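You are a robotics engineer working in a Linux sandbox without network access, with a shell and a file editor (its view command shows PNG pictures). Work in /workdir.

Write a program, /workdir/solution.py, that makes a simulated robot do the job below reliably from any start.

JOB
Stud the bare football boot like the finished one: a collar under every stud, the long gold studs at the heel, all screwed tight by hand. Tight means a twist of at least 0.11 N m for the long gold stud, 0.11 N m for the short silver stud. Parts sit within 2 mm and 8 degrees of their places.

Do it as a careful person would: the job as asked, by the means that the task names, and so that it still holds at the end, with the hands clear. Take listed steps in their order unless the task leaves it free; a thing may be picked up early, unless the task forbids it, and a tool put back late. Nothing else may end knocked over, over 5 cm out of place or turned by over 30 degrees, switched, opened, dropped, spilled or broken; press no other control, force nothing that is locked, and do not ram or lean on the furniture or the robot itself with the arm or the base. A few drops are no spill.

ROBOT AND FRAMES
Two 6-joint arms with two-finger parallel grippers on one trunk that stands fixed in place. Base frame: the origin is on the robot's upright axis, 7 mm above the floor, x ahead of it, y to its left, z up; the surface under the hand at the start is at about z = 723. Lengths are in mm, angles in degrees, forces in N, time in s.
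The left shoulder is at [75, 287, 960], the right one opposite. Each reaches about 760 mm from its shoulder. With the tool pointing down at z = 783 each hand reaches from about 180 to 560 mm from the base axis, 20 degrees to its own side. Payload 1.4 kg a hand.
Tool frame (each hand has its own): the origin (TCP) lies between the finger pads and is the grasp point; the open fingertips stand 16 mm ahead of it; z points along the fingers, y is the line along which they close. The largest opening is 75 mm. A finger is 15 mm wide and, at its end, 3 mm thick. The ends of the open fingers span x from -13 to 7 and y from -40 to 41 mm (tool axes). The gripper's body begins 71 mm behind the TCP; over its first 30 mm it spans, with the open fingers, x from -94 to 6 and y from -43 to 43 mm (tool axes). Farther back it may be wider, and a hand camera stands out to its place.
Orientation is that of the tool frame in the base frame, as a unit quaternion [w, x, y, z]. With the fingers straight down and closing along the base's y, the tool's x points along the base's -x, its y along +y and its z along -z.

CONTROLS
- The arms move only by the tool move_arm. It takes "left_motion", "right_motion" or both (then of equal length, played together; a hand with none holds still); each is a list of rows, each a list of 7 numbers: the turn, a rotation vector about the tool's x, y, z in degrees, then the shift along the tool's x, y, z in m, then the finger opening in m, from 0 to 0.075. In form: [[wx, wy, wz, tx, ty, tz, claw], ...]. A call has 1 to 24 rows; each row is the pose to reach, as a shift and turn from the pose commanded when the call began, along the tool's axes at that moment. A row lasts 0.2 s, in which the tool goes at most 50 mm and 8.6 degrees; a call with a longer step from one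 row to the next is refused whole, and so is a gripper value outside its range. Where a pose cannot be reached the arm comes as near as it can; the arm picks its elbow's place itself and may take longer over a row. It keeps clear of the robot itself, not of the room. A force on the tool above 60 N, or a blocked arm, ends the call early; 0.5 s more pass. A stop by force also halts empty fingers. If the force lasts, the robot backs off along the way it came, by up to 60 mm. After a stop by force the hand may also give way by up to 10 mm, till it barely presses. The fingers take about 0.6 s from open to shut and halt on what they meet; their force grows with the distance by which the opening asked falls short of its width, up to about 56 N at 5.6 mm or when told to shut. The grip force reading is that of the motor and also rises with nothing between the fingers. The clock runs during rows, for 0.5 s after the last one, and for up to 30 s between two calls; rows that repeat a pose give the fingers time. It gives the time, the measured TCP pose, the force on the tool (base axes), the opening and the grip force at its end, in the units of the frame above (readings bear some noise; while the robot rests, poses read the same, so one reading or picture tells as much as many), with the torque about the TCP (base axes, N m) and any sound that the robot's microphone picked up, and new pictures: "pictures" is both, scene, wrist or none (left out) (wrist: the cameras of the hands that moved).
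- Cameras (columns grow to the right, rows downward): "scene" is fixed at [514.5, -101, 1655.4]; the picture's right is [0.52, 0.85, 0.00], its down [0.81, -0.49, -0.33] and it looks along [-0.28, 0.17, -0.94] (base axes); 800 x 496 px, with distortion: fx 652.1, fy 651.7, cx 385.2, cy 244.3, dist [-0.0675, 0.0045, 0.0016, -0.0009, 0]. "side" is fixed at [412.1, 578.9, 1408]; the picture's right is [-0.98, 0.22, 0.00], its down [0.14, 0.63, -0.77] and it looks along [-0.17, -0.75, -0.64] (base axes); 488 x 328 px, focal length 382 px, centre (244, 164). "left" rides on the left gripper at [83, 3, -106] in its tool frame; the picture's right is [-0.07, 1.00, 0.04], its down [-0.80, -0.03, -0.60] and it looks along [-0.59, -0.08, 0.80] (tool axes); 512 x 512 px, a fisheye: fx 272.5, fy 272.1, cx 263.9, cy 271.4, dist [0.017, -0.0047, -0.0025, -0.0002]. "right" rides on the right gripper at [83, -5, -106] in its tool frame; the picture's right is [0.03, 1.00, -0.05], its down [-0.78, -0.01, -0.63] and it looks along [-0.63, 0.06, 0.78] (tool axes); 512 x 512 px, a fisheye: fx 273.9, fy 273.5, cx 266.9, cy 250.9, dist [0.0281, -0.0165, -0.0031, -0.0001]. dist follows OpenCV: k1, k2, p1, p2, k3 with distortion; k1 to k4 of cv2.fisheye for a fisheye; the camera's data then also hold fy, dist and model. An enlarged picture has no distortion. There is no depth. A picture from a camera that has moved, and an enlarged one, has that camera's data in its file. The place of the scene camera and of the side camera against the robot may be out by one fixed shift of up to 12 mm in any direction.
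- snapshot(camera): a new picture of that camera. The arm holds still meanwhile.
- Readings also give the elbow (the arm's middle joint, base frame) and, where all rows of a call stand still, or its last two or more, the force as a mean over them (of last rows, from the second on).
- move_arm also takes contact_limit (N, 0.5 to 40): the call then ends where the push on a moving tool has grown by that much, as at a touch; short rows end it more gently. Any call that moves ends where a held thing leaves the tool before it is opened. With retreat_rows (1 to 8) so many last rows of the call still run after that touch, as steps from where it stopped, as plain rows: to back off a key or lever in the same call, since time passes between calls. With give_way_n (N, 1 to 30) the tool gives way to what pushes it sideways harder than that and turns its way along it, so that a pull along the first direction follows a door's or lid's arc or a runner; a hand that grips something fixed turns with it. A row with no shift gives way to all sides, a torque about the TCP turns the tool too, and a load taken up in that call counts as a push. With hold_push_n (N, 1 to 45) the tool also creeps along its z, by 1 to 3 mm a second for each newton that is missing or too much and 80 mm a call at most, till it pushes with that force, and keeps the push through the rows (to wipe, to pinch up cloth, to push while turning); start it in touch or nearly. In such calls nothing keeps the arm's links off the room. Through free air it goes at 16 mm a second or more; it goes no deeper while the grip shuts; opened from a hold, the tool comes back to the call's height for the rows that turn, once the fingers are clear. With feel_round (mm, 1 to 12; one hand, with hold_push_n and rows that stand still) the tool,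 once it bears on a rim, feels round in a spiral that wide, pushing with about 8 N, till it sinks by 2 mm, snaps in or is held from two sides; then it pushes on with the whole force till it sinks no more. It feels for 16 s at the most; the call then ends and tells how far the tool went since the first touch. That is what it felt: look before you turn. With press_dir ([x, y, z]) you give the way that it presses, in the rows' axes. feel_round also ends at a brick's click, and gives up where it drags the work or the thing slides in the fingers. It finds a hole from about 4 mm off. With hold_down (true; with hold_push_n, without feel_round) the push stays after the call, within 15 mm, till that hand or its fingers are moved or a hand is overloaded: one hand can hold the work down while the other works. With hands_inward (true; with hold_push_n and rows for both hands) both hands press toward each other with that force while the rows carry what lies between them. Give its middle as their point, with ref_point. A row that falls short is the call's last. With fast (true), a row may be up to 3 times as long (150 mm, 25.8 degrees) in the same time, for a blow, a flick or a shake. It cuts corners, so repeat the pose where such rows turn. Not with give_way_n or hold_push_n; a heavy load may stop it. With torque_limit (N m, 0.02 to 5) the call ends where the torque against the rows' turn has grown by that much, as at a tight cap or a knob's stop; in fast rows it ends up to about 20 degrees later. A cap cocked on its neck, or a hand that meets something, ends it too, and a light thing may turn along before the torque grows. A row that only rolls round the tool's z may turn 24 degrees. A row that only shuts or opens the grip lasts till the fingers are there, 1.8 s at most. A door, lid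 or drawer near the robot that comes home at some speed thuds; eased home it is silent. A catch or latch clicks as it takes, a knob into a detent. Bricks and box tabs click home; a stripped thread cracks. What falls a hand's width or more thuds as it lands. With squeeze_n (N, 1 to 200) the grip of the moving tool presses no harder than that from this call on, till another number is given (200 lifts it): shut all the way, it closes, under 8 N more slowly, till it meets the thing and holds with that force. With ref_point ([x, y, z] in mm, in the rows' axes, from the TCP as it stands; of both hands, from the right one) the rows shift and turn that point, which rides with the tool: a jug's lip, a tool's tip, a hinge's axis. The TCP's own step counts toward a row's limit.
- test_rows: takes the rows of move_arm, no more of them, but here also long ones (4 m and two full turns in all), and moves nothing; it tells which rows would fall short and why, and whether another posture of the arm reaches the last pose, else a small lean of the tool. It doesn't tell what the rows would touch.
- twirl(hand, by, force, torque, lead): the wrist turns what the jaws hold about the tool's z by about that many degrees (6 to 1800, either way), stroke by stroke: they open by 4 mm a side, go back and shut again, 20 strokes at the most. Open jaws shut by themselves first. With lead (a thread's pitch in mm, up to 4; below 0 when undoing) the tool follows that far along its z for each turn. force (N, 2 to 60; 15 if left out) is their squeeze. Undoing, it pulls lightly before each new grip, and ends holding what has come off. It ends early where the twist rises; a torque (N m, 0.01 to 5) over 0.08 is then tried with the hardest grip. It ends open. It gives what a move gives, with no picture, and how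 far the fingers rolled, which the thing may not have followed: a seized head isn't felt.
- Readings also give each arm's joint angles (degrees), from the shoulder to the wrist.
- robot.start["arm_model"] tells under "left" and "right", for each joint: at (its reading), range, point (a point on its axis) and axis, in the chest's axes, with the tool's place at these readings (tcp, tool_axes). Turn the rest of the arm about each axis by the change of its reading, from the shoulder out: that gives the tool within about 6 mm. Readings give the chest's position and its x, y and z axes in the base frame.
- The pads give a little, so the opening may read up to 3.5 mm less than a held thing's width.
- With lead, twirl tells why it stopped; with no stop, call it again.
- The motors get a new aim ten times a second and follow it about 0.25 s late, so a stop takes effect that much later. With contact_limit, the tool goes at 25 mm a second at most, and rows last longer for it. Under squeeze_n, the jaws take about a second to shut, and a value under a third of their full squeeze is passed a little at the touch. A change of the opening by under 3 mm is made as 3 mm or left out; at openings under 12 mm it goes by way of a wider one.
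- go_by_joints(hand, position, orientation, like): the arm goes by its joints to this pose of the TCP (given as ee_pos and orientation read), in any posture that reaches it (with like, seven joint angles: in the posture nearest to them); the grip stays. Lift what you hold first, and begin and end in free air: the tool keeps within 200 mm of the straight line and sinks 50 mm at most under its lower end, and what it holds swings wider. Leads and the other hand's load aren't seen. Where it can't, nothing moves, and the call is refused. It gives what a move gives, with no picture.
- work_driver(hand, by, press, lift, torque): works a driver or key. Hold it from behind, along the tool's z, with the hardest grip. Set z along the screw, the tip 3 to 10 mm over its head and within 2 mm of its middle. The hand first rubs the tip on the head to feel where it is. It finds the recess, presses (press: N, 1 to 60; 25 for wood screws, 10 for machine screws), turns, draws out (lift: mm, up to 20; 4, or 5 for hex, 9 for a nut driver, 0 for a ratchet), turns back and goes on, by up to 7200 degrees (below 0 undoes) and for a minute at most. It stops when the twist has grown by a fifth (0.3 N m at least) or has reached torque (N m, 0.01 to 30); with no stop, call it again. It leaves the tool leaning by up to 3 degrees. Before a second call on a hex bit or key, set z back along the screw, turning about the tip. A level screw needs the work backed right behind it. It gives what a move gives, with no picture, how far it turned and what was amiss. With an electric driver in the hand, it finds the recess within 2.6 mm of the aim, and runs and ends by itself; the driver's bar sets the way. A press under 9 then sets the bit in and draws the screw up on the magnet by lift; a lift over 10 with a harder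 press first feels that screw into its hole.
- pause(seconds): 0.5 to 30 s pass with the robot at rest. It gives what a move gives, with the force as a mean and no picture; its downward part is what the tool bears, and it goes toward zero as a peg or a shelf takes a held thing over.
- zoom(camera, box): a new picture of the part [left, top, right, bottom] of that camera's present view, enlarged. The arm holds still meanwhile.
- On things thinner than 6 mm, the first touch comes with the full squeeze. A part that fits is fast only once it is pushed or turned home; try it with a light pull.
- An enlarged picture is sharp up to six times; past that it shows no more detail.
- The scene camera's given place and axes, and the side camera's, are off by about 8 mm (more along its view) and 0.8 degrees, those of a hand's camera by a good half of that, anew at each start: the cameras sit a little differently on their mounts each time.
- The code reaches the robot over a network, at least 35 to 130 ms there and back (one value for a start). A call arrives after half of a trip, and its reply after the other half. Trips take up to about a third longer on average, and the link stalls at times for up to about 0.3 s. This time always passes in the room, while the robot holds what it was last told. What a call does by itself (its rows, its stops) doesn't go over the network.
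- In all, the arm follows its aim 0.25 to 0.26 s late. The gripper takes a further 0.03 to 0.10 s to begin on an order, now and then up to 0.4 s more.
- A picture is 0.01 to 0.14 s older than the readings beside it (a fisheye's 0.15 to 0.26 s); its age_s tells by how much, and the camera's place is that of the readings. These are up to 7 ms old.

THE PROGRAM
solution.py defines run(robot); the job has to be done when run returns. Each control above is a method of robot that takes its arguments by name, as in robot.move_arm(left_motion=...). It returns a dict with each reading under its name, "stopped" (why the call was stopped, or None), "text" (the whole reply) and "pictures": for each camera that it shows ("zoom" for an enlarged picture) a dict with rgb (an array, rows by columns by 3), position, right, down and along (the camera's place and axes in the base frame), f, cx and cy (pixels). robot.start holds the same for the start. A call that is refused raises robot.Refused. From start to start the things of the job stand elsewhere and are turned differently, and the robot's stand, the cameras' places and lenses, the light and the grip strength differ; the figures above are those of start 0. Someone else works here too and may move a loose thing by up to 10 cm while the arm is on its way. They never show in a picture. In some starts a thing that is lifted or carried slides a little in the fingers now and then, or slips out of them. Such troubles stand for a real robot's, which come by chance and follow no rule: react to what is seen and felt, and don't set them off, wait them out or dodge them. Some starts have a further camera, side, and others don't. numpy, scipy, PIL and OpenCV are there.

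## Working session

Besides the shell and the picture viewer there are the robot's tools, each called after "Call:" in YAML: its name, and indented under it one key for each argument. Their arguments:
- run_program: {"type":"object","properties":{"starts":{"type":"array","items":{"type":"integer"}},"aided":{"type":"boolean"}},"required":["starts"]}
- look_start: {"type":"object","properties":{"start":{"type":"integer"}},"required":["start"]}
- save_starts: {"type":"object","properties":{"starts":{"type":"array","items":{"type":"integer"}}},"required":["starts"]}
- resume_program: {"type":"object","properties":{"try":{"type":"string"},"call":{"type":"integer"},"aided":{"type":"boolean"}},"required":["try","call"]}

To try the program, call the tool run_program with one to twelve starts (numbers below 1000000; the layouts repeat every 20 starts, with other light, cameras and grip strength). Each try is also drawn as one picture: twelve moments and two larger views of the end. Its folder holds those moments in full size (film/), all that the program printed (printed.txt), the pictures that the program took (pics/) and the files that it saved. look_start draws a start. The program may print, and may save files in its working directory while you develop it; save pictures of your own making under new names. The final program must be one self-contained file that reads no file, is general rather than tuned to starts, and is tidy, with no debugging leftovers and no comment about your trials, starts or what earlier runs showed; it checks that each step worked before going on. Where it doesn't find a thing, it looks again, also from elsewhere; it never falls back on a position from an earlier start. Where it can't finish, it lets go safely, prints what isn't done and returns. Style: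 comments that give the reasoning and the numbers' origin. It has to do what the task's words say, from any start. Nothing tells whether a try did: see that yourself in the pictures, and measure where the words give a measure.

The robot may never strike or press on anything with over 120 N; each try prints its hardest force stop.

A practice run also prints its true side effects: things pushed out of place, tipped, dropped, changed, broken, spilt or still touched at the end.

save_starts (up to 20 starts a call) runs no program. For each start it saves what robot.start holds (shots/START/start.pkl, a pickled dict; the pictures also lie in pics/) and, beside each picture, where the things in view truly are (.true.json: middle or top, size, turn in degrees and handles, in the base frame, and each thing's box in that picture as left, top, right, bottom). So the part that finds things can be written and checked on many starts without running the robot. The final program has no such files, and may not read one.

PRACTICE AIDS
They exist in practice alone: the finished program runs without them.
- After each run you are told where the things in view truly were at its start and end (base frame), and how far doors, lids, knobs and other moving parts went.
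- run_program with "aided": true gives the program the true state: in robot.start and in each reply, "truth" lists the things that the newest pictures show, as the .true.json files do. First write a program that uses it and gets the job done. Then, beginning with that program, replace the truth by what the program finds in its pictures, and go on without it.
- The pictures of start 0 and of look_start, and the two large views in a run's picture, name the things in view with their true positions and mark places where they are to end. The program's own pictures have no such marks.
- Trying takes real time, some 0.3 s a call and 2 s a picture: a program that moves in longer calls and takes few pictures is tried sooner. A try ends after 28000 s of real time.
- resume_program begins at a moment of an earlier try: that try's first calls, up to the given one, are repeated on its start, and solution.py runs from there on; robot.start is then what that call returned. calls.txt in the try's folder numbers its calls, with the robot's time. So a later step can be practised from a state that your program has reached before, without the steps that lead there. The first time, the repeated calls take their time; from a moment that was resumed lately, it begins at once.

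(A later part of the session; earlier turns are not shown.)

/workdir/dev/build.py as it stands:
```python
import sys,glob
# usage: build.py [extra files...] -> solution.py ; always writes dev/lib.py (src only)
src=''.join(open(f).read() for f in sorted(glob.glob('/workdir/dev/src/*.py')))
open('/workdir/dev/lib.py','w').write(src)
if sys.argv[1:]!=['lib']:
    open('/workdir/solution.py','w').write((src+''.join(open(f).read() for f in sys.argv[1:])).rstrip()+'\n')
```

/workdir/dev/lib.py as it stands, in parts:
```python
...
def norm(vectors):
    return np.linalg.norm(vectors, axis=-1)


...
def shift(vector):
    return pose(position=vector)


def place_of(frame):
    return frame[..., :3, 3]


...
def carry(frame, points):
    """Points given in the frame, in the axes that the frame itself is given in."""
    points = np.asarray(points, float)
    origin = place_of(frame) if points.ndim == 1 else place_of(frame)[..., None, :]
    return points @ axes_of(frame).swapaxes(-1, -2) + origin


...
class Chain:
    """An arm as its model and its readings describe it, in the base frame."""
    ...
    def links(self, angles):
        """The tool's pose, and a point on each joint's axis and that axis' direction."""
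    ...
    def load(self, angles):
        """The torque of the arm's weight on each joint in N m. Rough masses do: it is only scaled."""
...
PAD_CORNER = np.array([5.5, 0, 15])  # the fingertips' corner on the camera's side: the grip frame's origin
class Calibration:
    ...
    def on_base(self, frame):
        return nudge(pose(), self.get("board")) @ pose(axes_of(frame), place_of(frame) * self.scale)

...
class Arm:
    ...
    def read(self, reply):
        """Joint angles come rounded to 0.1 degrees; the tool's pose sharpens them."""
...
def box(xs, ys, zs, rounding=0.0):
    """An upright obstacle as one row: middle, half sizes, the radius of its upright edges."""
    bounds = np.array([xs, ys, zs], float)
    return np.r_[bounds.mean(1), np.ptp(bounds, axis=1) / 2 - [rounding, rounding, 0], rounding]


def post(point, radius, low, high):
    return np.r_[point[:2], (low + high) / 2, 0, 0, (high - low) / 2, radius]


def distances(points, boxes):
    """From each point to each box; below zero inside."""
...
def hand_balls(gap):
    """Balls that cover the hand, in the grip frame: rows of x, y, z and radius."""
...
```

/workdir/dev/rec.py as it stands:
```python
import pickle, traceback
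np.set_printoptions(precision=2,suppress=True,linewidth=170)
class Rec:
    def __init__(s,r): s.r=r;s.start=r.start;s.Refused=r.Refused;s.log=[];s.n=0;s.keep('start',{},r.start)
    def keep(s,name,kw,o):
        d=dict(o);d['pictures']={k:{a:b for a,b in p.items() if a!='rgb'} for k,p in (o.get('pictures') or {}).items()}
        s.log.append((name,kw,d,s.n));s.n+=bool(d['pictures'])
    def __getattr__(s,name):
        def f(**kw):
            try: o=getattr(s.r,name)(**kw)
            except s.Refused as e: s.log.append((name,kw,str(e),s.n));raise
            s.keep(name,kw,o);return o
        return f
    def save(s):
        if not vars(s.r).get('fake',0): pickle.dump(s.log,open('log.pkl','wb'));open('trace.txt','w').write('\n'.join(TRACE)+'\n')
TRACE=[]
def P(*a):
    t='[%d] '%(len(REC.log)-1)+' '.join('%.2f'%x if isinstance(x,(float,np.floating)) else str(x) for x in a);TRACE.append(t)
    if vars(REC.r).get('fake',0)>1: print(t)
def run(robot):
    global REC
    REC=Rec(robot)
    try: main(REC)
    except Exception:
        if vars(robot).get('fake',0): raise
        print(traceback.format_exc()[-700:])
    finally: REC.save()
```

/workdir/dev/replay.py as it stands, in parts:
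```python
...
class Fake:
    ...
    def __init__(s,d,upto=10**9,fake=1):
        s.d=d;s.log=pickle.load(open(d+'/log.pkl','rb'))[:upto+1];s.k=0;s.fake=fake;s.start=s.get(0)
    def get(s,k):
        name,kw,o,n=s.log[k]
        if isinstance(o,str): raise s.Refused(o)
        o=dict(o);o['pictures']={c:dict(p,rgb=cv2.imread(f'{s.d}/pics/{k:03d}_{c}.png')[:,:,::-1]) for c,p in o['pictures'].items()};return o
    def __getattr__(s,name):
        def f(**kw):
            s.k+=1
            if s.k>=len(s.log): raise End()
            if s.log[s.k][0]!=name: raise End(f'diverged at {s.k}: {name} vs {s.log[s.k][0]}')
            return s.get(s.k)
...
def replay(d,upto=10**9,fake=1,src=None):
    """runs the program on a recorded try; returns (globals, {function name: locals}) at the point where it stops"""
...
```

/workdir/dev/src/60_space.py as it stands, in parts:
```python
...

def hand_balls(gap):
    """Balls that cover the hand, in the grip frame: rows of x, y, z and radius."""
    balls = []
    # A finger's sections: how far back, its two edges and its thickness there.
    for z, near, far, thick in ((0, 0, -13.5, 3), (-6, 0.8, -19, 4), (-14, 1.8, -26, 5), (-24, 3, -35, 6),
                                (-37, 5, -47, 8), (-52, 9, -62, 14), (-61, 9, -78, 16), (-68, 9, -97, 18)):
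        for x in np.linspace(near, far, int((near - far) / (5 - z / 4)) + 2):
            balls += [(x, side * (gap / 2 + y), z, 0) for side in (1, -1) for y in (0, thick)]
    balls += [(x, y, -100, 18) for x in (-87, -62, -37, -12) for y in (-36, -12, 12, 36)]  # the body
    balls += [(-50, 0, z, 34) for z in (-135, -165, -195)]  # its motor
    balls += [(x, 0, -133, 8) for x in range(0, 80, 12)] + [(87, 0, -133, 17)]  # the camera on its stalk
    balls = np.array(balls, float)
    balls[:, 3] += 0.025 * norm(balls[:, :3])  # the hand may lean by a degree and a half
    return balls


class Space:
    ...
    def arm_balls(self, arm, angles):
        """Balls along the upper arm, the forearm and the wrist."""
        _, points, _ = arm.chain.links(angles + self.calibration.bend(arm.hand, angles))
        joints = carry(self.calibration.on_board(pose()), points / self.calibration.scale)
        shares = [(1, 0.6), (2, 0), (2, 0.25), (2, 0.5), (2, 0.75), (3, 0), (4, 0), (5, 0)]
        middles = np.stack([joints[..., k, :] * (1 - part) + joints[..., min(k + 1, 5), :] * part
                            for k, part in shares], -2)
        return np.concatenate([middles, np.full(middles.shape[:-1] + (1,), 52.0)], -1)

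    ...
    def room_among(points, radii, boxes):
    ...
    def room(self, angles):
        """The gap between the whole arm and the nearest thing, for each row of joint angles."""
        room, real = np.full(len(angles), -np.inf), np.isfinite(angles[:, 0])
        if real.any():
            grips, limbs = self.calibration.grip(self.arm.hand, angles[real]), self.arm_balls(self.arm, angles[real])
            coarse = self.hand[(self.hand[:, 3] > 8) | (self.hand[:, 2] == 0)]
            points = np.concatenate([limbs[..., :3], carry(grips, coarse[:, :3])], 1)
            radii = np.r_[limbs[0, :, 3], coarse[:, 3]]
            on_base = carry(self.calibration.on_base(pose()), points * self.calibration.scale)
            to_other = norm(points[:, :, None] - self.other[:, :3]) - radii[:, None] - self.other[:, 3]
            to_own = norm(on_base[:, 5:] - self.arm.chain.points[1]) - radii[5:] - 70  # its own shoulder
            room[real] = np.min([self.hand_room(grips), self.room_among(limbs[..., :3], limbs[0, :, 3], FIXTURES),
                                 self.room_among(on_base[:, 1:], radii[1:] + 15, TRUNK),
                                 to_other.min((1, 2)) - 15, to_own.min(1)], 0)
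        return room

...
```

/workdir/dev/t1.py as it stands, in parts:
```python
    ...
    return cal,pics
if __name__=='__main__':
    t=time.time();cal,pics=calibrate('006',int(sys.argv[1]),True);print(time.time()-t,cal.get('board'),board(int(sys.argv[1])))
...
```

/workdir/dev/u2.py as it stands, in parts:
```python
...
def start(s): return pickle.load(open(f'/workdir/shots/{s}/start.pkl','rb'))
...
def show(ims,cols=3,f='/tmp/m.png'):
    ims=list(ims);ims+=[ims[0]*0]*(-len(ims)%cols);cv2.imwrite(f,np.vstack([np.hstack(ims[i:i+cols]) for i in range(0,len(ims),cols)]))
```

```bash
cd /workdir && cat runs/009_start2/trace.txt | cut -c1-150 | head -70; head -5 runs/009_start2/calls.txt; cat > /tmp/a.py <<'E'
import pickle
L=pickle.load(open('/workdir/runs/009_start2/log.pkl','rb'))
print([(k,l[0]) for k,l in enumerate(L) if not isinstance(l[2],str) and l[2]['pictures']])
E
dev/py /tmp/a.py
```

```text
[5|1] scale 100.95 board [406.04 -19.45 739.07   0.05  -0.04 -10.64] eye [0. 0. 0. 0. 0. 0.] fr [0.48 1.25 1.05 1.1  0.85 0.7  0.48 1.25 1.05 1.1  0.8
[26|13] scale 100.41 board [388.06 -22.79 736.24  -0.09   0.56 -11.02] eye [ 0.79  1.5   2.8  -0.42 -0.11  0.24] fr [0.54 0.98 1.29 0.98 0.99 0.76 0.4
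[26|13] grasp 0.00 42.00 12.70
[28|14]   bear  9 [ 0.07 -3.05 -0.08 -0.26 -0.07 -0.03]
[30|15]   bear  5 [-0.28  0.04 -0.19  0.    0.08 -0.06]
[31|16]   bear  3 [ 0.05 -0.    0.01 -0.    0.03 -0.03]
[31|16] fit 0.98 [-0.07 -0.04 -0.32 -0.16  0.13 -1.23]
[33|16]   settle 1 0.88
[34|17]   bear  4 [-0.36 -0.4  -0.22 -0.07  0.04  0.02]
[35|18]   bear  2 [-0.02 -0.05  0.   -0.01  0.02 -0.  ]
[35|18] fit 0.94 [ 0.13  0.41 -0.41  0.14  0.06 -0.69]
[40|18]   settle 5 0.98
[42|18] closed 15.93 24.90 [ 0.22 -0.12  0.23  0.   -0.04  0.04]
[43|19]   bear  4 [ 0.09 -0.03  0.22 -0.01 -0.08  0.09]
[44|20] fit 1.00 [ 0.37 -0.12 -0.27  0.03  0.14 -1.78]
[46|21] inhand 1.00 [-0.05  0.05  0.08  0.15 -0.14  1.75] at [ 0.13  0.07 -1.93] gap 15.93
[46|21] grasp 0.00 42.00 22.44
[49|22]   bear  15 [-0.32 -0.75 -0.57 -0.13  0.14  0.  ]
[49|22] way [0.19 0.1  0.98]
[51|23]   bear  14 [ 0.01  0.06 -0.44 -0.08  0.08 -0.11]
[52|24]   bear  2 [ 0.04  0.02 -0.04  0.   -0.01  0.01]
[52|24] inhand 1.00 [ 0.28 -0.03 -0.13 -0.15  0.33 -0.79] at [ 0.39  0.03 -2.06] gap 15.92
[52|24]  off [ 0.74 -0.47  5.12]
[65|24]   settle 13 0.57
[66|25]   bear  14 [ 0.14 -0.52 -0.35 -0.09  0.05 -0.14]
[67|26]   bear  2 [ 0.08 -0.01 -0.04  0.01 -0.01  0.02]
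[67|26] inhand 1.00 [ 0.28 -0.01 -0.1  -0.03 -0.06 -1.16] at [ 0.66  0.02 -2.17] gap 15.92
[67|26]  off [ 0.19 -0.45  4.29]
[70|26]   settle 3 0.73
[71|27]   bear  13 [-0.46  0.89 -0.12  0.03  0.07  0.11]
[72|28]   bear  2 [ 0.02  0.02 -0.01 -0.   -0.01  0.01]
[72|28] inhand 1.00 [ 0.08  0.   -0.03 -0.03  0.01 -0.5 ] at [ 0.74  0.07 -2.2 ] gap 15.92
[72|28]  off [0.28 1.12 4.63]
[82|28]   settle 10 0.92
[83|29]   bear  14 [ 0.38 -1.14 -0.15 -0.18 -0.03 -0.05]
[84|30]   bear  2 [ 0.08  0.   -0.07  0.01 -0.01  0.02]
[84|30] inhand 1.00 [-0.08  0.01  0.04 -0.03 -0.05 -0.48] at [ 0.66  0.01 -2.17] gap 15.92
[84|30]  off [ 0.09 -0.99  5.46]
[86|30]   settle 2 0.37
[87|30]  down [ 1.12 -0.1  -4.33] st axes: [[1.0, 0.0, 0.0], [0.0, 1.0, 0.0], [0.0, 0.0, 1.0]]
[88|31]   bear  12 [-0.19  0.37 -0.01  0.07  0.05 -0.07]
[89|32] inhand 0.97 [ 0.18 -0.04 -0.04 -0.06 -1.1   1.67] at [ 0.79  0.01 -2.22] gap 15.92
[89|32]  down [ 1.31  0.27 -4.35]
[91|33] collar 0.89 [ 0.16  0.03 -0.15 -0.2   0.26  0.5 ]
[93|34] TRUTH {'name': 'stud collar', 'centre': [408.0, -204.0, 891.0], 'size': [18.0, 18.0, 9.0], 'yaw': -142.0, 'tilt': 0, 'foot_top_z': [886.0, 895
[93|34] scale 100.50 board [387.96 -22.49 734.62  -0.1    0.54 -11.07] eye [ 0.94  1.59  2.81 -0.38 -0.16  0.22] fr [0.51 1.05 1.27 1.16 0.94 0.7  0.4
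[93|34] grasp -60.00 42.00 10.56
1 1.2 s go_by_joints
2 2.4 s go_by_joints
3 3.6 s move_arm
4 4.9 s move_arm
5 5.0 s snapshot
[(0, 'start'), (5, 'snapshot'), (8, 'snapshot'), (9, 'zoom'), (11, 'snapshot'), (12, 'zoom'), (14, 'snapshot'), (15, 'zoom'), (17, 'snapshot'), (18, 'zoom'), (20, 'snapshot'), (22, 'snapshot'), (24, 'snapshot'), (26, 'snapshot'), (28, 'snapshot'), (30, 'snapshot'), (31, 'zoom'), (34, 'snapshot'), (35, 'zoom'), (43, 'snapshot'), (44, 'zoom'), (46, 'zoom'), (49, 'snapshot'), (51, 'snapshot'), (52, 'zoom'), (66, 'snapshot'), (67, 'zoom'), (71, 'snapshot'), (72, 'zoom'), (83, 'snapshot'), (84, 'zoom'), (88, 'snapshot'), (89, 'zoom'), (91, 'zoom'), (93, 'snapshot')]
```

```bash
cd /workdir && cat > /tmp/a.py <<'E'
from u2 import *
import re
K=pickle.load(open('/workdir/runs/010_start2/keep.pkl','rb'))
from collections import Counter
C=Counter()
for T,q,t in K:
    for m in re.findall(r'row \d+: ([^;]*);',t): C[m]+=1
print(C)
for T,q,t in K[:6]: print(len(T),t[:400])
E
dev/py /tmp/a.py
```

```text
Counter({"the arm would meet the robot's body": 156, 'the arm would meet the other arm': 4, 'joint 3 at its end (1 is at the shoulder)': 1})
23 right hand would fall short: row 18, 19, 20, 21, 22, 23 (row 18: the arm would meet the robot's body; short by 8.0 mm and 0.0 degrees; no clear posture reaches the last pose from here)
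23 every row is in reach
10 every row is in reach
23 right hand would fall short: row 18, 19, 20, 21, 22, 23 (row 18: the arm would meet the robot's body; short by 8.0 mm and 0.0 degrees; no clear posture reaches the last pose from here)
20 every row is in reach
23 every row is in reach
```

```bash
cd /workdir && python3 - <<'E'
s=open('dev/replay.py').read()
s=s.replace("s.k=0;s.fake=fake;","s.k=0;s.fake=fake;s.names=sorted({f.split('_')[0] for f in os.listdir(d+'/pics')},key=int);")
s=s.replace("{k:03d}_{c}.png","{s.names[n]}_{c}.png")
open('dev/replay.py','w').write(s)
E
cat > /tmp/a.py <<'E'
from u2 import *
import re
K=pickle.load(open('/workdir/runs/010_start2/keep.pkl','rb'))
st=start(2);ch=Chain(st['arm_model']['right'],np.round(st['chest position']))
print(ch.points,ch.axes,ch.low,ch.high)
rows=[]
for T,q,t in K:
    m=re.search(r"\(row (\d+): the arm would meet the robot's body; short by ([\d.]+)",t)
    if m and int(m[1])>1:
        k=int(m[1])-1;Tb=shift([min(13,float(m[2])),0,0])@T[k];_,pts,_=ch.links(q[k])
        rows.append(np.r_[place_of(Tb),carry(Tb,[92,0,-118]),carry(Tb,[-90,0,-85]),pts[4],pts[3]])
rows=np.array(rows);np.set_printoptions(precision=0,threshold=100000)
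rows=rows[np.argsort(rows[:,4])]
print(len(rows));print(rows[::3].astype(int))
E
dev/py /tmp/a.py
```

```text
[[  60.  -300.   919.1]
 [  78.1 -291.5  960. ]
 [ 102.2 -280.3 1222.7]
 [ 326.7 -175.8 1270.7]
 [ 362.7 -159.  1196.8]
 [ 327.1 -175.8 1161.4]] [[ 0.    0.    1.  ]
 [-0.42  0.91  0.  ]
 [-0.42  0.91  0.  ]
 [-0.42  0.91  0.  ]
 [-0.91 -0.42 -0.  ]
 [ 0.   -0.   -1.  ]] [-148.  -88.    2.  -88.    2. -118.] [173. 118. 175.  88. 178. 118.]
155
[[ 233 -455  770  129 -550  821  255 -434  890  209 -522  930  191 -495 1008]
 [ 244 -412  799  135 -514  809  241 -414  922  189 -509  934  177 -491 1014]
 [ 144 -402  891   44 -472  979  195 -366  998  152 -438 1063  130 -405 1137]
 [ 221 -373  748  167 -451  864  270 -300  836  272 -349  916  233 -340  990]
 [ 302 -361  812  174 -424  858  325 -349  933  271 -402  990  213 -374 1043]
 [ 323 -438  797  178 -399  797  311 -435  921  235 -426  964  169 -378  981]
 [ 194 -389  811   69 -392  894  252 -387  920  206 -412  992  161 -378 1054]
 [ 167 -353  936  153 -380 1083  218 -246  973  244 -239 1054  231 -244 1137]
 [ 176 -317  921  148 -371 1057  224 -221  981  246 -229 1064  222 -238 1144]
 [ 173 -399  813   62 -367  909  240 -419  915  195 -428  992  157 -392 1058]
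 [ 168 -256  883  132 -354  990  194 -180  978  201 -211 1057  163 -235 1127]
 [ 211 -228  849  256 -345  930  190 -175  958  240 -225 1020  203 -240 1094]
 [ 212 -423  836  216 -331  954  207 -513  921  221 -497 1002  197 -467 1076]
 [ 244 -399  900  137 -320  969  281 -427 1015  246 -399 1086  187 -368 1137]
 [ 251 -209  747  300 -317  837  224 -149  852  273 -191  919  237 -209  993]
 [ 283 -336  949  138 -312  918  246 -330 1067  166 -318 1097   83 -304 1094]
 [ 199 -256  796  149 -297  931  280 -188  860  280 -188  941  259 -199 1021]
 [ 236 -137  821  204 -282  830  235 -141  945  233 -216  986  166 -249 1024]
 [ 225 -129  796  232 -278  783  226 -151  918  252 -232  939  190 -254  992]
 [ 238 -249  834  128 -265  935  311 -238  933  277 -235 1012  228 -250 1079]
 [ 260 -215  822  275 -260  964  223 -108  873  246  -95  958  227 -115 1038]
 [ 159 -267  944  147 -257 1093  250 -347  968  274 -359 1041  277 -360 1125]
 [ 165 -390  905  153 -241  919  165 -390 1028  192 -300 1054  146 -300 1125]
 [ 264 -230  953  116 -238  977  272 -229 1076  196 -219 1130  129 -258 1162]
 [ 153 -290  965   61 -225 1064  212 -332 1065  195 -296 1143  145 -298 1210]
 [ 199 -214  785  201 -211  935  265 -110  793  283  -75  860  294  -63  943]
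 [ 238 -314  743  187 -176  771  242 -325  866  235 -228  896  201 -242  971]
 [ 184 -132  848   58 -161  924  235 -120  960  172 -103 1029  143 -153 1090]
 [ 206 -174  839  190 -154  986  276 -271  871  305 -263  955  285 -266 1036]
 [ 181 -128  787  175 -126  936  297 -168  803  329 -154  879  327 -155  963]
 [ 216   14  832  157  -96  914  242   65  942  222   36 1017  195  -18 1074]
 [ 209   17  841  110  -80  896  233   41  960  178   17 1025  153  -48 1072]
 [ 297 -142  810  173  -73  859  322 -156  931  270  -88  981  234 -125 1047]
 [ 165  -63  759  150  -67  908  282  -31  783  303   -2  858  302   -3  942]
 [ 238  -22  755  242  -50  902  218   94  790  218  124  867  216  118  951]
 [ 186  -95  858   52  -36  890  200 -102  980  115  -28 1007  110  -54 1087]
 [ 316  -59  847  171  -25  862  316  -59  971  234   -6 1005  203  -58 1064]
 [ 207  -15  806  207  -15  956  281 -113  817  312 -100  910  281 -125  983]
 [ 191  -34  738  161   -9  883  279 -109  781  295  -75  872  269 -100  948]
 [ 193   -9  791  168    6  938  291  -75  826  308  -44  916  285  -68  993]
 [ 225  149  806  230   23  886  222  205  917  225  170  990  204  113 1048]
 [ 217  144  829  177   35  924  240  209  932  226  186 1010  208  134 1073]
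 [ 320   47  774  175   39  813  341   48  896  269   75  948  238   19 1002]
 [ 271  109  740  172   58  841  337  143  839  295  150  917  272  107  985]
 [ 298   85  787  169   64  860  347   93  900  285  115  967  258   65 1029]
 [ 324   86  816  174   76  820  315   85  940  228  111  974  202   47 1021]
 [ 277  138  735  337   83  860  205  203  812  233  215  896  222  180  971]
 [ 323   50  809  178   90  813  314   52  932  234  113  954  214   66 1021]
 [ 311  163  870  177  103  838  276  147  988  190  131 1013  166   51 1025]
 [ 323  139  803  176  132  831  334  139  926  253  169  971  230  111 1027]
 [ 225  104  799  122  186  871  263   73  913  204  157  963  195  131 1042]
 [ 184  188  768  172  195  917  288  125  791  299  157  886  280  120  959]]
```

View /workdir/runs/009_start2/film.png

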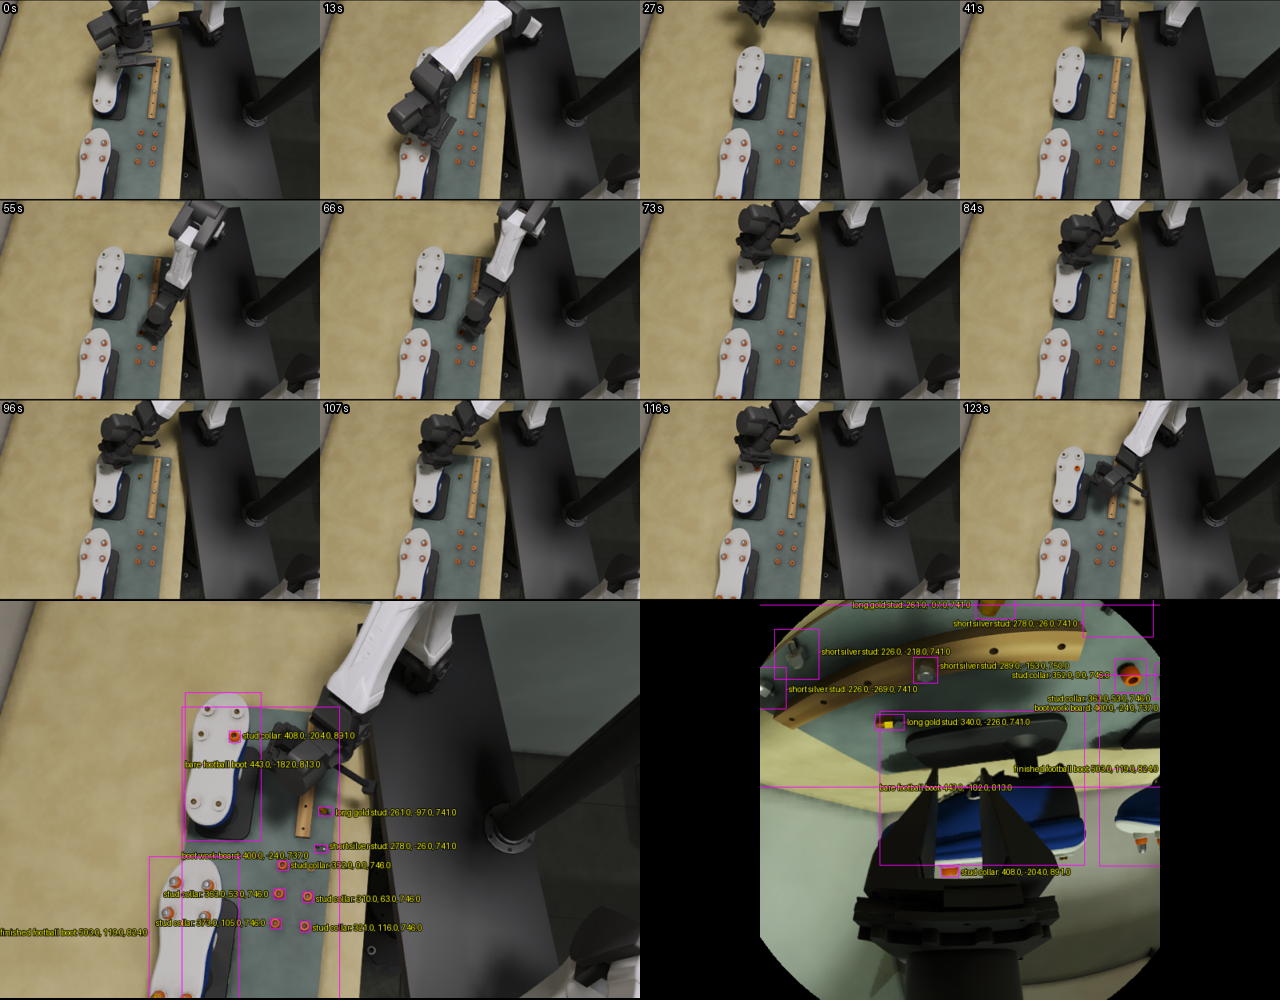

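```bash
cd /workdir && cat > /tmp/a.py <<'E'
from u2 import *
import re
from scipy.optimize import least_squares
K=pickle.load(open('/workdir/runs/010_start2/keep.pkl','rb'))
st=start(2);ch=Chain(st['arm_model']['right'],np.round(st['chest position']))
B=[];Q=[];F=[];FQ=[]
for T,q,t in K:
    m=re.search(r"\(row (\d+): the arm would meet the robot's body; short by ([\d.]+)",t)
    if m and int(m[1])>1:
        k=int(m[1])-1;B.append(shift([min(13,float(m[2])),0,0])@T[k]);Q.append(q[k]);F+=list(T[:k]);FQ+=list(q[:k])
    elif 'every row' in t: F+=list(T);FQ+=list(q)
B=np.array(B);F=np.array(F);Q=np.array(Q);FQ=np.array(FQ)
hb=hand_balls(30);hb[:,3]-=0.025*norm(hb[:,:3]);hb[:,:3]+=PAD_CORNER
def d(T,p):
    bx=box((-300,p[0]),(-p[1],p[1]),(0,p[2]))
    D=distances(carry(T,hb[:,:3]),bx[None])[...,0]-hb[:,3]
    return D.min(1),D.argmin(1)
r=least_squares(lambda p:d(B,p)[0],[150,420,865],loss='cauchy',f_scale=4);print(r.x)
e,w=d(B,r.x)
own=lambda T:(distances(carry(T,hb[:,:3]),post([60,-300],0,860,990)[None])[...,0]-hb[:,3]).min(1)
o=own(B)
for k in np.argsort(e):
    if k%2==0 or e[k]>30: print('%5.0f'%e[k],hb[w[k],:3].astype(int),'own %4.0f'%o[k],Q[k].astype(int),end=' | \n' if e[k]>30 else '\n') if e[k]>12 or k%6==0 else 0
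print(np.percentile(d(F,r.x)[0],[0,1,2,5]),np.percentile(own(F),[0,1,2,5]))
E
dev/py /tmp/a.py
```

```text
[173.92 388.27 872.97]
  -22 [  92    0 -118] own  124 [ 78 -24 162  -5 118  23]
  -16 [  92    0 -118] own  119 [ 16  19 153 -16  92   6]
  -15 [ -6  36 -85] own  129 [-53  15 161   2  39 -89]
  -14 [  92    0 -118] own  306 [ 74  28 106  48 120  96]
   -6 [  92    0 -118] own  239 [ 43  36 130  15  67  83]
   -5 [  92    0 -118] own  114 [-43  21 145  10  90  22]
   -5 [  92    0 -118] own   96 [-21 -32 169  16 148  59]
   -2 [ 14  29 -37] own   72 [-48 -12 151  36  87 -30]
   -1 [  5 -18  15] own  261 [ 45  31 121  32  63  78]
   -0 [-31  36 -85] own  143 [ 19   3 166 -13  36 -61]
    0 [-81  36 -85] own  311 [ 68  51  78  53  90 -21]
    1 [-72  31 -46] own  311 [ 57  31 110  36  59 -88]
    2 [ 14  29 -37] own   77 [ 27  -1 143  44  92 -22]
    2 [ 14  29 -37] own   72 [ 26  10 145  36  92 -12]
    3 [-81  36 -85] own  159 [ 26  13 152  13  75 -87]
    5 [-81  36 -85] own  364 [ 64  43 106  -6  66 -28]
    6 [-81  36 -85] own  228 [ 43  23 132  24  70 -91]
    8 [-8 18 15] own  428 [ 61  46  90  10  34 -52]
   11 [  5 -18  15] own  239 [ 38  27 132  18  51  91]
   15 [ -6  33 -53] own  243 [ 65  26 108  37  86 -24]
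   20 [  92    0 -118] own  152 [-25  -5 154   8  63 -46]
   21 [  5 -15  15] own   56 [  0 -44 153  65 136  83]
   24 [-31  36 -85] own  140 [ -33   -5  147   39   80 -101]
   26 [-31  36 -85] own  169 [-35   5 146  28  93 -84]
   32 [-8 15 15] own   81 [ 20 -19 138  72  99 -41] | 
   35 [-56  36 -85] own  177 [ -56   15  143   26   58 -100] | 
   38 [ 14  31 -46] own   60 [ 16 -11 149  33  91   7] | 
   44 [ -6 -36 -85] own  177 [-57  14 140  28  85  54] | 
   45 [ 5 15 15] own   41 [-41 -57 146  76  56 -65] | 
   46 [  7 -15   1] own   70 [-33 -42 150  43 109  31] | 
   47 [-8 15 15] own   77 [ 18 -17 138  77 108 -43] | 
   49 [ -8 -18  15] own   74 [-36 -23 141  75  67  56] | 
   51 [  5 -18  15] own  187 [-70  32 124  49  65  40] | 
   54 [-8 15 15] own   82 [-15  -5 132  83  76  22] | 
   62 [  8 -21  -9] own   63 [-28 -27 144  38  93   7] | 
   71 [  5 -18  15] own   46 [-26 -45 141  53 102  19] | 
   72 [  92    0 -118] own   72 [  9 -49 149  33 108  16] | 
   77 [ 5 15 15] own   59 [  1 -42 133  80  96  36] | 
   87 [  92    0 -118] own   66 [ 30 -46 145  41 108  20] | 
[-35.29 -13.05  -8.39   0.77] [ 40.55  73.28  83.86 106.32]
```

```bash
cd /workdir && cat >> /tmp/a.py <<'E'
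print('-----')
def seg(p,a,b):
    t=np.clip(((p-a)*(b-a)).sum(-1)/((b-a)**2).sum(-1),0,1);return norm(p-a-t[...,None]*(b-a))
def d2(T,q,p,full=False):
    bx=box((-300,p[0]),(-p[1],p[1]),(p[8],p[2]))
    P_=carry(T,hb[:,:3]);r=hb[:,3]+np.where(hb[:,0]>60,p[7],0)
    D=distances(P_,bx[None])[...,0]-r-p[3]
    O=distances(P_,post([60,-300],0,860,p[4])[None])[...,0]-r-p[5]
    pts=ch.links(q)[1];U=seg(P_,pts[:,1:2],pts[:,2:3])-r-p[6]
    A=np.array([D.min(1),O.min(1),U.min(1)])
    return (A,D.argmin(1)) if full else A.min(0)
f=lambda p:np.r_[d2(B,Q,p),np.minimum(d2(F[::1],FQ[::1],p),0)]
r=least_squares(f,[122,402,830,50,960,70,70,0,700],loss='cauchy',f_scale=4);print(r.x)
e=d2(B,Q,r.x);print(np.percentile(e,[0,5,25,50,75,90,95,100]),np.percentile(d2(F,FQ,r.x),[0,1,2]))
A,w=d2(B,Q,r.x,1)
for k in np.argsort(-abs(e))[:14]: print(A[:,k].astype(int),hb[w[k],:3].astype(int),carry(B[k],hb[w[k],:3]).astype(int),Q[k].astype(int))
E
dev/py /tmp/a.py | sed -n '/-----/,$p'
```

```text
-----
[  382.68   605.53  1071.89  -209.96  4328.01 -3277.2     55.03   -14.29   569.73]
[-16.6  -10.    -1.43   2.27   7.55  11.72  15.84  33.48] [-15.33  -0.85   2.55]
[  33 3463  120] [  7 -20   1] [ 205 -429  809] [-70  32 124  49  65  40]
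[  32 3454  124] [ 14 -33 -53] [ 197 -428  838] [-57  14 140  28  85  54]
[  25 3354   24] [  92    0 -118] [  99 -369  889] [-29 -44 164  25  66 -30]
[  22 3443   97] [  53    0 -118] [ 202 -410  880] [-25  -5 154   8  63 -46]
[  19 3454  120] [-56  36 -85] [ 210 -426  872] [ -56   15  143   26   58 -100]
[  17 3446  112] [-31  36 -85] [ 208 -414  880] [-35   5 146  28  93 -84]
[  16 3417   72] [ -6  33 -53] [ 189 -408  873] [ -33   -5  147   39   80 -101]
[ -16 3428   86] [ -44    0 -150] [ 190 -137  871] [ 52  33 167 -71  91   1]
[  16 3534  175] [-27  33 -53] [188  31 875] [ 65  26 108  37  86 -24]
[  35 3361   15] [  6 -15   9] [ 181 -427  896] [-33 -42 150  43 109  31]
[ -15 3342   17] [ 14  15 -37] [ 156 -379  846] [-43 -19 159  28  84 -26]
[  42 3357   15] [-8 15 15] [ 164 -307  904] [ 20 -19 138  72  99 -41]
[  28 3333  -14] [ 5 15 15] [ 180 -396  890] [  0 -44 153  65 136  83]
[  53 3327   13] [  92    0 -118] [ 138 -312  918] [ -9 -68 163  21  89   0]
```

```bash
cd /workdir && sed -i '/^r=least_squares(lambda p:d(B/,$d' /tmp/a.py && cat >> /tmp/a.py <<'E'
# carve: all free hand balls -> for each (y,z) cell the least x reached
P_=carry(F,hb[:,:3]).reshape(-1,3);r=np.tile(hb[:,3],len(F))
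ys=np.arange(-520,240,40);print('     ',' '.join('%4d'%y for y in ys))
for z in range(1100,700,-20):
    row=[]
    for y in ys:
        m=(abs(P_[:,1]-y)<20)&(abs(P_[:,2]-z)<10);row.append('%4d'%(P_[m,0]-r[m]).min() if m.any() else '   .')
    print('%5d'%z,' '.join(row))
E
dev/py /tmp/a.py
```

```text
      -520 -480 -440 -400 -360 -320 -280 -240 -200 -160 -120  -80  -40    0   40   80  120  160  200
 1100    .   52   70   99   76  143  153  131   -2   71   46   44   50   41   74   90   84    .    .
 1080    .   66   90   82   64   92  110   74   45   76   29   62   15   83   96  102   79   57   90
 1060    .   80   49   27   41  108  100   51   83   22   26   41   47   21   83   72   99   58  114
 1040   95   85   72   90   98   97  110   86   42   20   11   52   41   -2   60   70  -29   66  107
 1020   72   43   34  101   82  115  116   71   28   32  -12   41   43   42    3   88   -3   58  107
 1000    7    1   30  104   65  109   98  111   13   33  -21   76   62   20   15   19   21   72  116
  980  -14  -20   60   93   28  134  133   99    0   11   12   75   31    9   32   44   18   37   61
  960   99   87   71   78  127  114  128  120  -18   28   64   70   18   71   86   48   -7   45   69
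  940  112   60   65   45  129  124  111  136  116    1   91   68   -5   23   60   40    3   62   85
  920   55  103   86   98   68  109  137  124   90  -28   86   86   60    8   42   79   -8   80  125
  900   94   77   81   54   45  127  126  116   78   84   89   68   35   35   68   62  -31  115  153
  880  143  113   83  108   88  134  123  106  143   73  120  106   98  113  106   64  113  119  105
  860   94  111  127  116  118  136  161  154  173   58  134  123  115  141  124  131  126  123  167
  840  112   81  135  147  156  170  190  175  174  182  163  185  173  160  161  175  164  163  182
  820  122   59  135  157  162  190  168  159  172  182  163  176  160  174  167  162  174  169  163
  800   91   88  102  153  163  202  193  167  180  173  172  166  172  162  169  166  170  173  182
  780   94  107  104  147  161  192  191  178  176  163  168  165  155  179  191  181  174  169  167
  760  112  109  111  143  155  188  194  184  182  153  192  164  139  157  193  183  192  165  160
  740  115  115  113  113  151  176  247  229  138  217  242  168  159  141  199  184  218  191  152
  720    .    .  115  118    .  223  250  231  217  220  272  200  179  200  230  218  220  264  158
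```

```bash
cd /workdir && sed -i '/^# carve/,$d' /tmp/a.py && cat >> /tmp/a.py <<'E'
hb=hand_balls(30);hb=hb[(hb[:,3]>8)|(hb[:,2]==0)];hb[:,:3]+=PAD_CORNER
def dd(T,q,xb,yb,zt,rp,ru):
    P_=carry(T,hb[:,:3]);pts=ch.links(q)[1]
    bx=np.array([box((-300,xb),(-yb,yb),(0,zt)),post([60,-300],rp,0,960)])
    D=(distances(P_,bx).min(-1)-hb[:,3]).min(1)
    U=np.min([(norm(P_-(pts[:,1:2]*(1-s)+pts[:,2:3]*s))-hb[:,3]-ru).min(1) for s in (0,.2,.4,.6)],0)
    return np.minimum(D,U)
for p in [(178,440,878,95,65),(182,460,880,100,70),(186,470,882,110,70),(190,470,885,120,70)]:
    e=dd(B,Q,*p);print(p,(e>0).sum(),np.sort(e)[-14:].astype(int),(dd(F,FQ,*p)<0).sum()/len(B)*13)
for k in np.argsort(-e)[:10]: print(int(e[k]),place_of(B[k]).astype(int),Q[k].astype(int),ch.links(Q[k])[1][2:5].astype(int).tolist())
E
dev/py /tmp/a.py
```

```text
(178, 440, 878, 95, 65) 29 [ 7  7  8  8  8 10 11 11 13 14 14 15 15 15] 40.50967741935484
(182, 460, 880, 100, 70) 20 [ 3  4  4  4  4  4  6  7  7  9 10 11 12 13] 47.89032258064516
(186, 470, 882, 110, 70) 14 [ 0  0  0  1  1  2  2  2  3  5  6  7 10 11] 53.677419354838705
(190, 470, 885, 120, 70) 5 [-6 -4 -3 -1 -1 -1  0  0  0  1  2  3  7  8] 63.322580645161295
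8 [217 144 829] [71 47 70 48 90  0] [[129, -96, 1137], [208, 134, 1073], [226, 186, 1010]]
7 [216  14 832] [ 64  17 118  24  90   1] [[103, -209, 1211], [195, -18, 1074], [222, 36, 1017]]
3 [ 212 -423  836] [-50  -1 141  40  89  41] [[67, -308, 1223], [197, -467, 1076], [221, -497, 1002]]
2 [ 212 -102  839] [ 57   3 133  35  84 -36] [[79, -269, 1223], [192, -92, 1084], [218, -51, 1015]]
1 [209 -55 847] [ 60   5 130  29  86 -11] [[81, -261, 1222], [188, -75, 1090], [216, -25, 1029]]
0 [ 221 -418  820] [ -33   -5  147   39   80 -101] [[55, -296, 1222], [219, -405, 1065], [250, -426, 990]]
0 [197   8 848] [ 75  24 106  58 118 107] [[92, -176, 1201], [150, 41, 1088], [157, 68, 1009]]
0 [199 196 845] [ 77  49  64  47 106  40] [[106, -84, 1131], [158, 158, 1085], [170, 217, 1027]]
-1 [212 -62 820] [ 59  24 113  46  89   1] [[126, -187, 1199], [232, -9, 1056], [249, 19, 979]]
-1 [210 173 856] [ 74  56  48  66  83 -36] [[124, -69, 1106], [191, 173, 1101], [205, 222, 1034]]
```

```bash
cd /workdir && python3 - <<'E'
s=open('dev/src/60_space.py').read()
old=s[s.index("TRUNK = "):s.index("def hand_balls")]
s=s.replace(old,'''# In the base frame: the zones round the shoulder plate, its pole and the arms' feet that the robot keeps out of.
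TRUNK = np.array([box((-300, 184), (-460, 460), (0, 880)), box((-300, 60), (-90, 90), (0, 2000)),
                  post([60, 300], 100, 0, 960), post([60, -300], 100, 0, 960)])


''')
s=s.replace("shares = [(1, 0.6), (2, 0),","shares = [(1, 0), (1, 0.3), (1, 0.6), (2, 0),")
s=s.replace("""            to_own = norm(on_base[:, 5:] - self.arm.chain.points[1]) - radii[5:] - 70  # its own shoulder
""","""            to_own = norm(points[:, 8:, None] - points[:, None, :3]) - radii[8:, None] - 72  # hand to upper arm
""")
s=s.replace("self.room_among(on_base[:, 1:], radii[1:] + 15, TRUNK)","self.room_among(on_base[:, 5:], radii[5:], TRUNK)")
s=s.replace("to_own.min(1)], 0)","to_own.min((1, 2))], 0)")
open('dev/src/60_space.py','w').write(s)
E
python3 dev/build.py dev/rec.py dev/e6.py
```

```text
(no output)
```

Call:
run_program:
  starts: [2]
  aided: true

```text
start 2: the program ran to its end; ended at 388 s after 242 calls; force stops 0; side effects: none; picture: runs/011_start2/film.png
truly, at the start (base frame, mm): stud collar middle [321.0, 116.0, 746.0], turned -101.0 degrees; stud collar middle [310.0, 63.0, 746.0], turned -101.0 degrees; stud collar middle [299.0, 11.0, 746.0], turned -101.0 degrees; stud collar middle [373.0, 105.0, 746.0], turned -101.0 degrees; stud collar middle [363.0, 53.0, 746.0], turned -101.0 degrees; stud collar middle [352.0, 0.0, 746.0], turned -101.0 degrees; long gold stud middle [261.0, -97.0, 741.0], turned 56.0 degrees; long gold stud middle [340.0, -226.0, 741.0], turned -31.0 degrees; short silver stud middle [278.0, -26.0, 741.0], turned -114.0 degrees; short silver stud middle [289.0, -153.0, 750.0], turned -101.0 degrees; short silver stud middle [226.0, -218.0, 741.0], turned 53.0 degrees; short silver stud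 middle [226.0, -269.0, 741.0], turned -100.0 degrees; bare football boot middle [443.0, -182.0, 813.0], turned -101.0 degrees; finished football boot middle [503.0, 119.0, 824.0], turned -101.0 degrees; boot work board middle [400.0, -24.0, 737.0], turned -101.0 degrees
truly, at the end (base frame, mm): stud collar middle [321.0, 116.0, 746.0], turned -101.0 degrees; stud collar middle [310.0, 64.0, 746.0], turned -101.0 degrees; stud collar middle [408.0, -203.0, 891.0], turned -139.0 degrees; stud collar middle [373.0, 106.0, 746.0], turned -101.0 degrees; stud collar middle [363.0, 53.0, 746.0], turned -101.0 degrees; stud collar middle [352.0, 0.0, 746.0], turned -101.0 degrees; long gold stud middle [261.0, -97.0, 741.0], turned 56.0 degrees; long gold stud middle [340.0, -226.0, 741.0], turned -31.0 degrees; short silver stud middle [278.0, -26.0, 741.0], turned -114.0 degrees; short silver stud middle [408.0, -203.0, 899.0], turned 137.0 degrees; short silver stud middle [226.0, -218.0, 741.0], turned 53.0 degrees; short silver stud middle [226.0, -268.0, 741.0], turned -100.0 degrees; bare football boot middle [443.0, -182.0, 813.0], turned -101.0 degrees; boot work board middle [400.0, -24.0, 737.0], turned -101.0 degrees; finished football boot middle [503.0, 119.0, 824.0], turned -101.0 degrees
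```

```bash
cd /workdir && grep -v "bear" runs/011_start2/trace.txt | sed -n '/TRUTH/,$p' | cut -c1-210
```

```text
[67] TRUTH {'name': 'stud collar', 'centre': [408.0, -204.0, 891.0], 'size': [18.0, 18.0, 9.0], 'yaw': -139.0, 'tilt': 0, 'foot_top_z': [886.0, 895.0]}
[67] scale 100.71 board [388.29 -22.02 734.58  -0.06   0.58 -11.04] eye [ 0.53  1.78  2.77 -0.31  0.    0.25] fr [0.51 1.08 1.3  1.22 1.01 0.78 0.43 1.17 1.   1.12 0.67 0.69] kick [0.9  1.33 1.7  1.88 1.1  0.84
[67] grasp 60.00 42.00 10.64
[73] match 0.35 [0. 0.]
[73] fit 0.61 [ 0.73 -2.45  1.14  2.1   1.32  5.03]
[79]   settle 5 0.37
[81] fit 0.61 [ 0.82 -2.79  1.17  1.99  1.25  5.41]
[83]   settle 2 0.79
[85] closed 11.11 22.70 [-0.19  0.41 -0.    0.03 -0.07  0.11]
[87] fit 0.37 [-1.02  0.6  -0.22 -8.61 -2.82 12.76]
[89] inhand 0.61 [-4.22 -0.45  2.17  0.87 -8.82  6.19] at [-4.4  -0.2  -0.05] gap 11.11
[89] grasp 0.00 42.00 16.23
[91] way [0.19 0.1  0.98]
[94] inhand 0.74 [ 5.11  0.28 -2.    0.65  5.52  9.23] at [ 0.72  0.08 -2.02] gap 11.10
[94]  off [ 5.18  2.01 10.17]
[102]   settle 8 0.74
[104] inhand 0.64 [ 0.06  0.03 -0.02  0.06  0.3  -0.14] at [ 0.74  0.07 -2.06] gap 11.10
[104]  off [-0.03  0.03  8.8 ]
[105]  down [ 0.55  0.63 -0.76] : [[1.0, 0.0, 0.0001], [0.0, 1.0, 0.0], [-0.0001, 0.0, 1.0]]
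[107] inhand 0.67 [ -3.82  -0.06   1.57   0.66 -10.4   -2.65] at [-3.13  0.01 -0.5 ] gap 11.10
[107]  down [-1.99  0.09  0.74]
[108] TRUTH {'name': 'short silver stud', 'centre': [408.0, -204.0, 901.0], 'size': [14.0, 12.0, 22.0], 'yaw': -163.0, 'tilt': 0, 'foot_top_z': [890.0, 912.0]}
[109] turned [ 1.17  0.25 14.21] 11.10 [ 0.11  0.77  0.36 -0.05  0.02  0.23] [-0.05, 0.0, 0.04] []
[111] inhand 0.73 [ 0.02  0.02  0.21  0.35 -0.57  1.22] at [-3.1   0.03 -0.3 ] gap 11.10
[113] STUD 0.42 0.75 [-0.56  0.46  4.68 -2.42 -1.46 58.92]
[115] back [ 0.69  0.04  3.91 -0.22 -0.07 -0.33]
[119]   settle 3 0.25
[122] closed 11.10
[124] turned [ 0.23  0.59 14.75] 11.10 [ 0.27  0.34 -0.11 -0.35  0.04  0.22] [-0.05, 0.01, 0.05] []
[127] STUD 0.43 0.70 [-0.82  0.51  4.38 -2.31 -1.39 56.99]
[129] back [ 0.77 -0.45  3.39 -0.11 -0.11 -0.02]
[132]   settle 2 0.33
[134] closed 11.09
[136] turned [-0.86  1.38 13.95] 11.09 [-0.39  0.69 -0.68  0.08  0.14  0.26] [0.01, 0.05, 0.06] []
[139] STUD 0.41 0.70 [-0.71  0.53  4.38 -2.33 -1.65 57.24]
[141] back [ 0.7  -0.32  2.71 -0.04 -0.02 -0.28]
[143]   settle 1 1.00
[145] closed 11.09
[147] turned [ 0.2   0.73 14.35] 11.09 [-0.55  0.45 -0.64 -0.13  0.22  0.24] [-0.02, -0.01, 0.04] []
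[150] STUD 0.42 0.72 [-0.73  0.53  4.04 -1.26 -2.5  -2.63]
[152] back [ 1.24  0.44  3.15  0.02 -0.17  0.12]
[154]   settle 1 0.94
[156] closed 11.09
[158] turned [ 0.05  0.43 14.25] 11.09 [-0.82 -0.11 -0.6  -0.35  0.1   0.17] [-0.07, -0.01, 0.05] []
[161] STUD 0.42 0.69 [-0.96  0.69  3.85 -2.62 -1.61 56.97]
[163] back [ 0.69 -0.44  2.72  0.05 -0.05 -0.15]
[165]   settle 1 0.33
[167] closed 11.09
[169] turned [-0.11  0.97 13.71] 11.09 [-0.18  1.19 -0.53 -0.06  0.19  0.14] [0.05, 0.02, 0.05] []
[172] STUD 0.41 0.69 [-0.61  0.5   3.53 -2.81 -1.7  56.85]
[174] back [ 0.67 -0.13  3.55 -0.24 -0.01 -0.17]
[176]   settle 1 0.60
[179] closed 11.09
[181] turned [ 0.01  0.39 12.5 ] 11.09 [-0.03  0.13 -0.62 -0.19  0.28  0.19] [-0.02, 0.02, 0.06] []
[184] STUD 0.38 0.70 [-0.47  0.44  3.04 -1.19 -2.16 -2.55]
[186] back [-0.85 -0.16  3.6   0.08  0.04  0.1 ]
[189]   settle 2 0.45
[192] closed 11.09
[194] turned [-0.69  1.12 12.45] 11.09 [-0.39  0.13 -0.95 -0.33  0.24  0.15] [0.02, 0.02, 0.03] []
[197] STUD 0.39 0.68 [-0.78  0.55  2.9  -1.13 -2.16 -1.99]
[199] back [ 1.05 -0.63  1.96 -0.03  0.14 -0.05]
[208]   settle 8 0.91
[211] closed 11.09
[213] turned [-1.5   1.55 11.76] 11.09 [-1.26  0.2  -0.69 -0.43  0.55  0.3 ] [-0.07, 0.09, 0.05] []
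[216] STUD 0.40 0.67 [-0.7   0.55  2.37 -2.71 -1.69 57.81]
[218] back [ 1.85  0.32  2.3  -0.13 -0.15 -0.01]
[225]   settle 6 0.38
[228] closed 11.09
[230] turned [-0.09  0.52 11.97] 11.09 [ 0.06  0.44 -0.24 -0.09  0.1   0.33] [-0.05, 0.0, 0.04] []
[233] STUD 0.39 0.65 [-0.79  0.65  2.37 -1.16 -2.51 -1.72]
[235] back [ 0.96 -0.22  3.22 -0.04 -0.14 -0.01]
[237]   settle 1 0.44
[240] closed 11.09
[242] scale 101.00 board [391.82 -24.29 734.15  -0.12   0.53 -11.43] eye [ 0.24  1.65  2.71 -0.37  0.13  0.23] fr [0.37 1.07 1.09 1.09 0.98 0.84 0.5  0.83 0.97 0.95 0.72 0.81] kick [0.77 1.76 1.7  1.51 0.96 0.7
```

```bash
cd /workdir && cat >> dev/replay.py <<'E'
def picfile(d,k):
    F=Fake.cache.setdefault(d,None) or Fake(d);Fake.cache[d]=F
    while isinstance(F.log[k][2],str) or not F.log[k][2]['pictures']: k-=1
    return f"{d}/pics/{F.names[F.log[k][3]]}_{list(F.log[k][2]['pictures'])[0]}.png"
Fake.cache={}
def sheet(d,ks,cols=3,size=450,gamma=.75):
    ims=[]
    for k in ks:
        im=cv2.imread(picfile(d,k));f=size/max(im.shape);im=cv2.resize(im,None,fx=f,fy=f,interpolation=cv2.INTER_AREA);o=np.zeros((size,size,3),np.uint8);o[:im.shape[0],:im.shape[1]]=255*(im/255)**gamma
        cv2.putText(o,str(k),(4,16),0,.5,(0,255,255),1);ims.append(o)
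    show(ims,cols)
if __name__=='__main__': sheet('/workdir/runs/'+sys.argv[1],[int(a) for a in sys.argv[4:]],int(sys.argv[2]),int(sys.argv[3]))
E
dev/py dev/replay.py 011_start2 3 450 73 81 87 104 113 233 && echo ok
```

```text
ok
```

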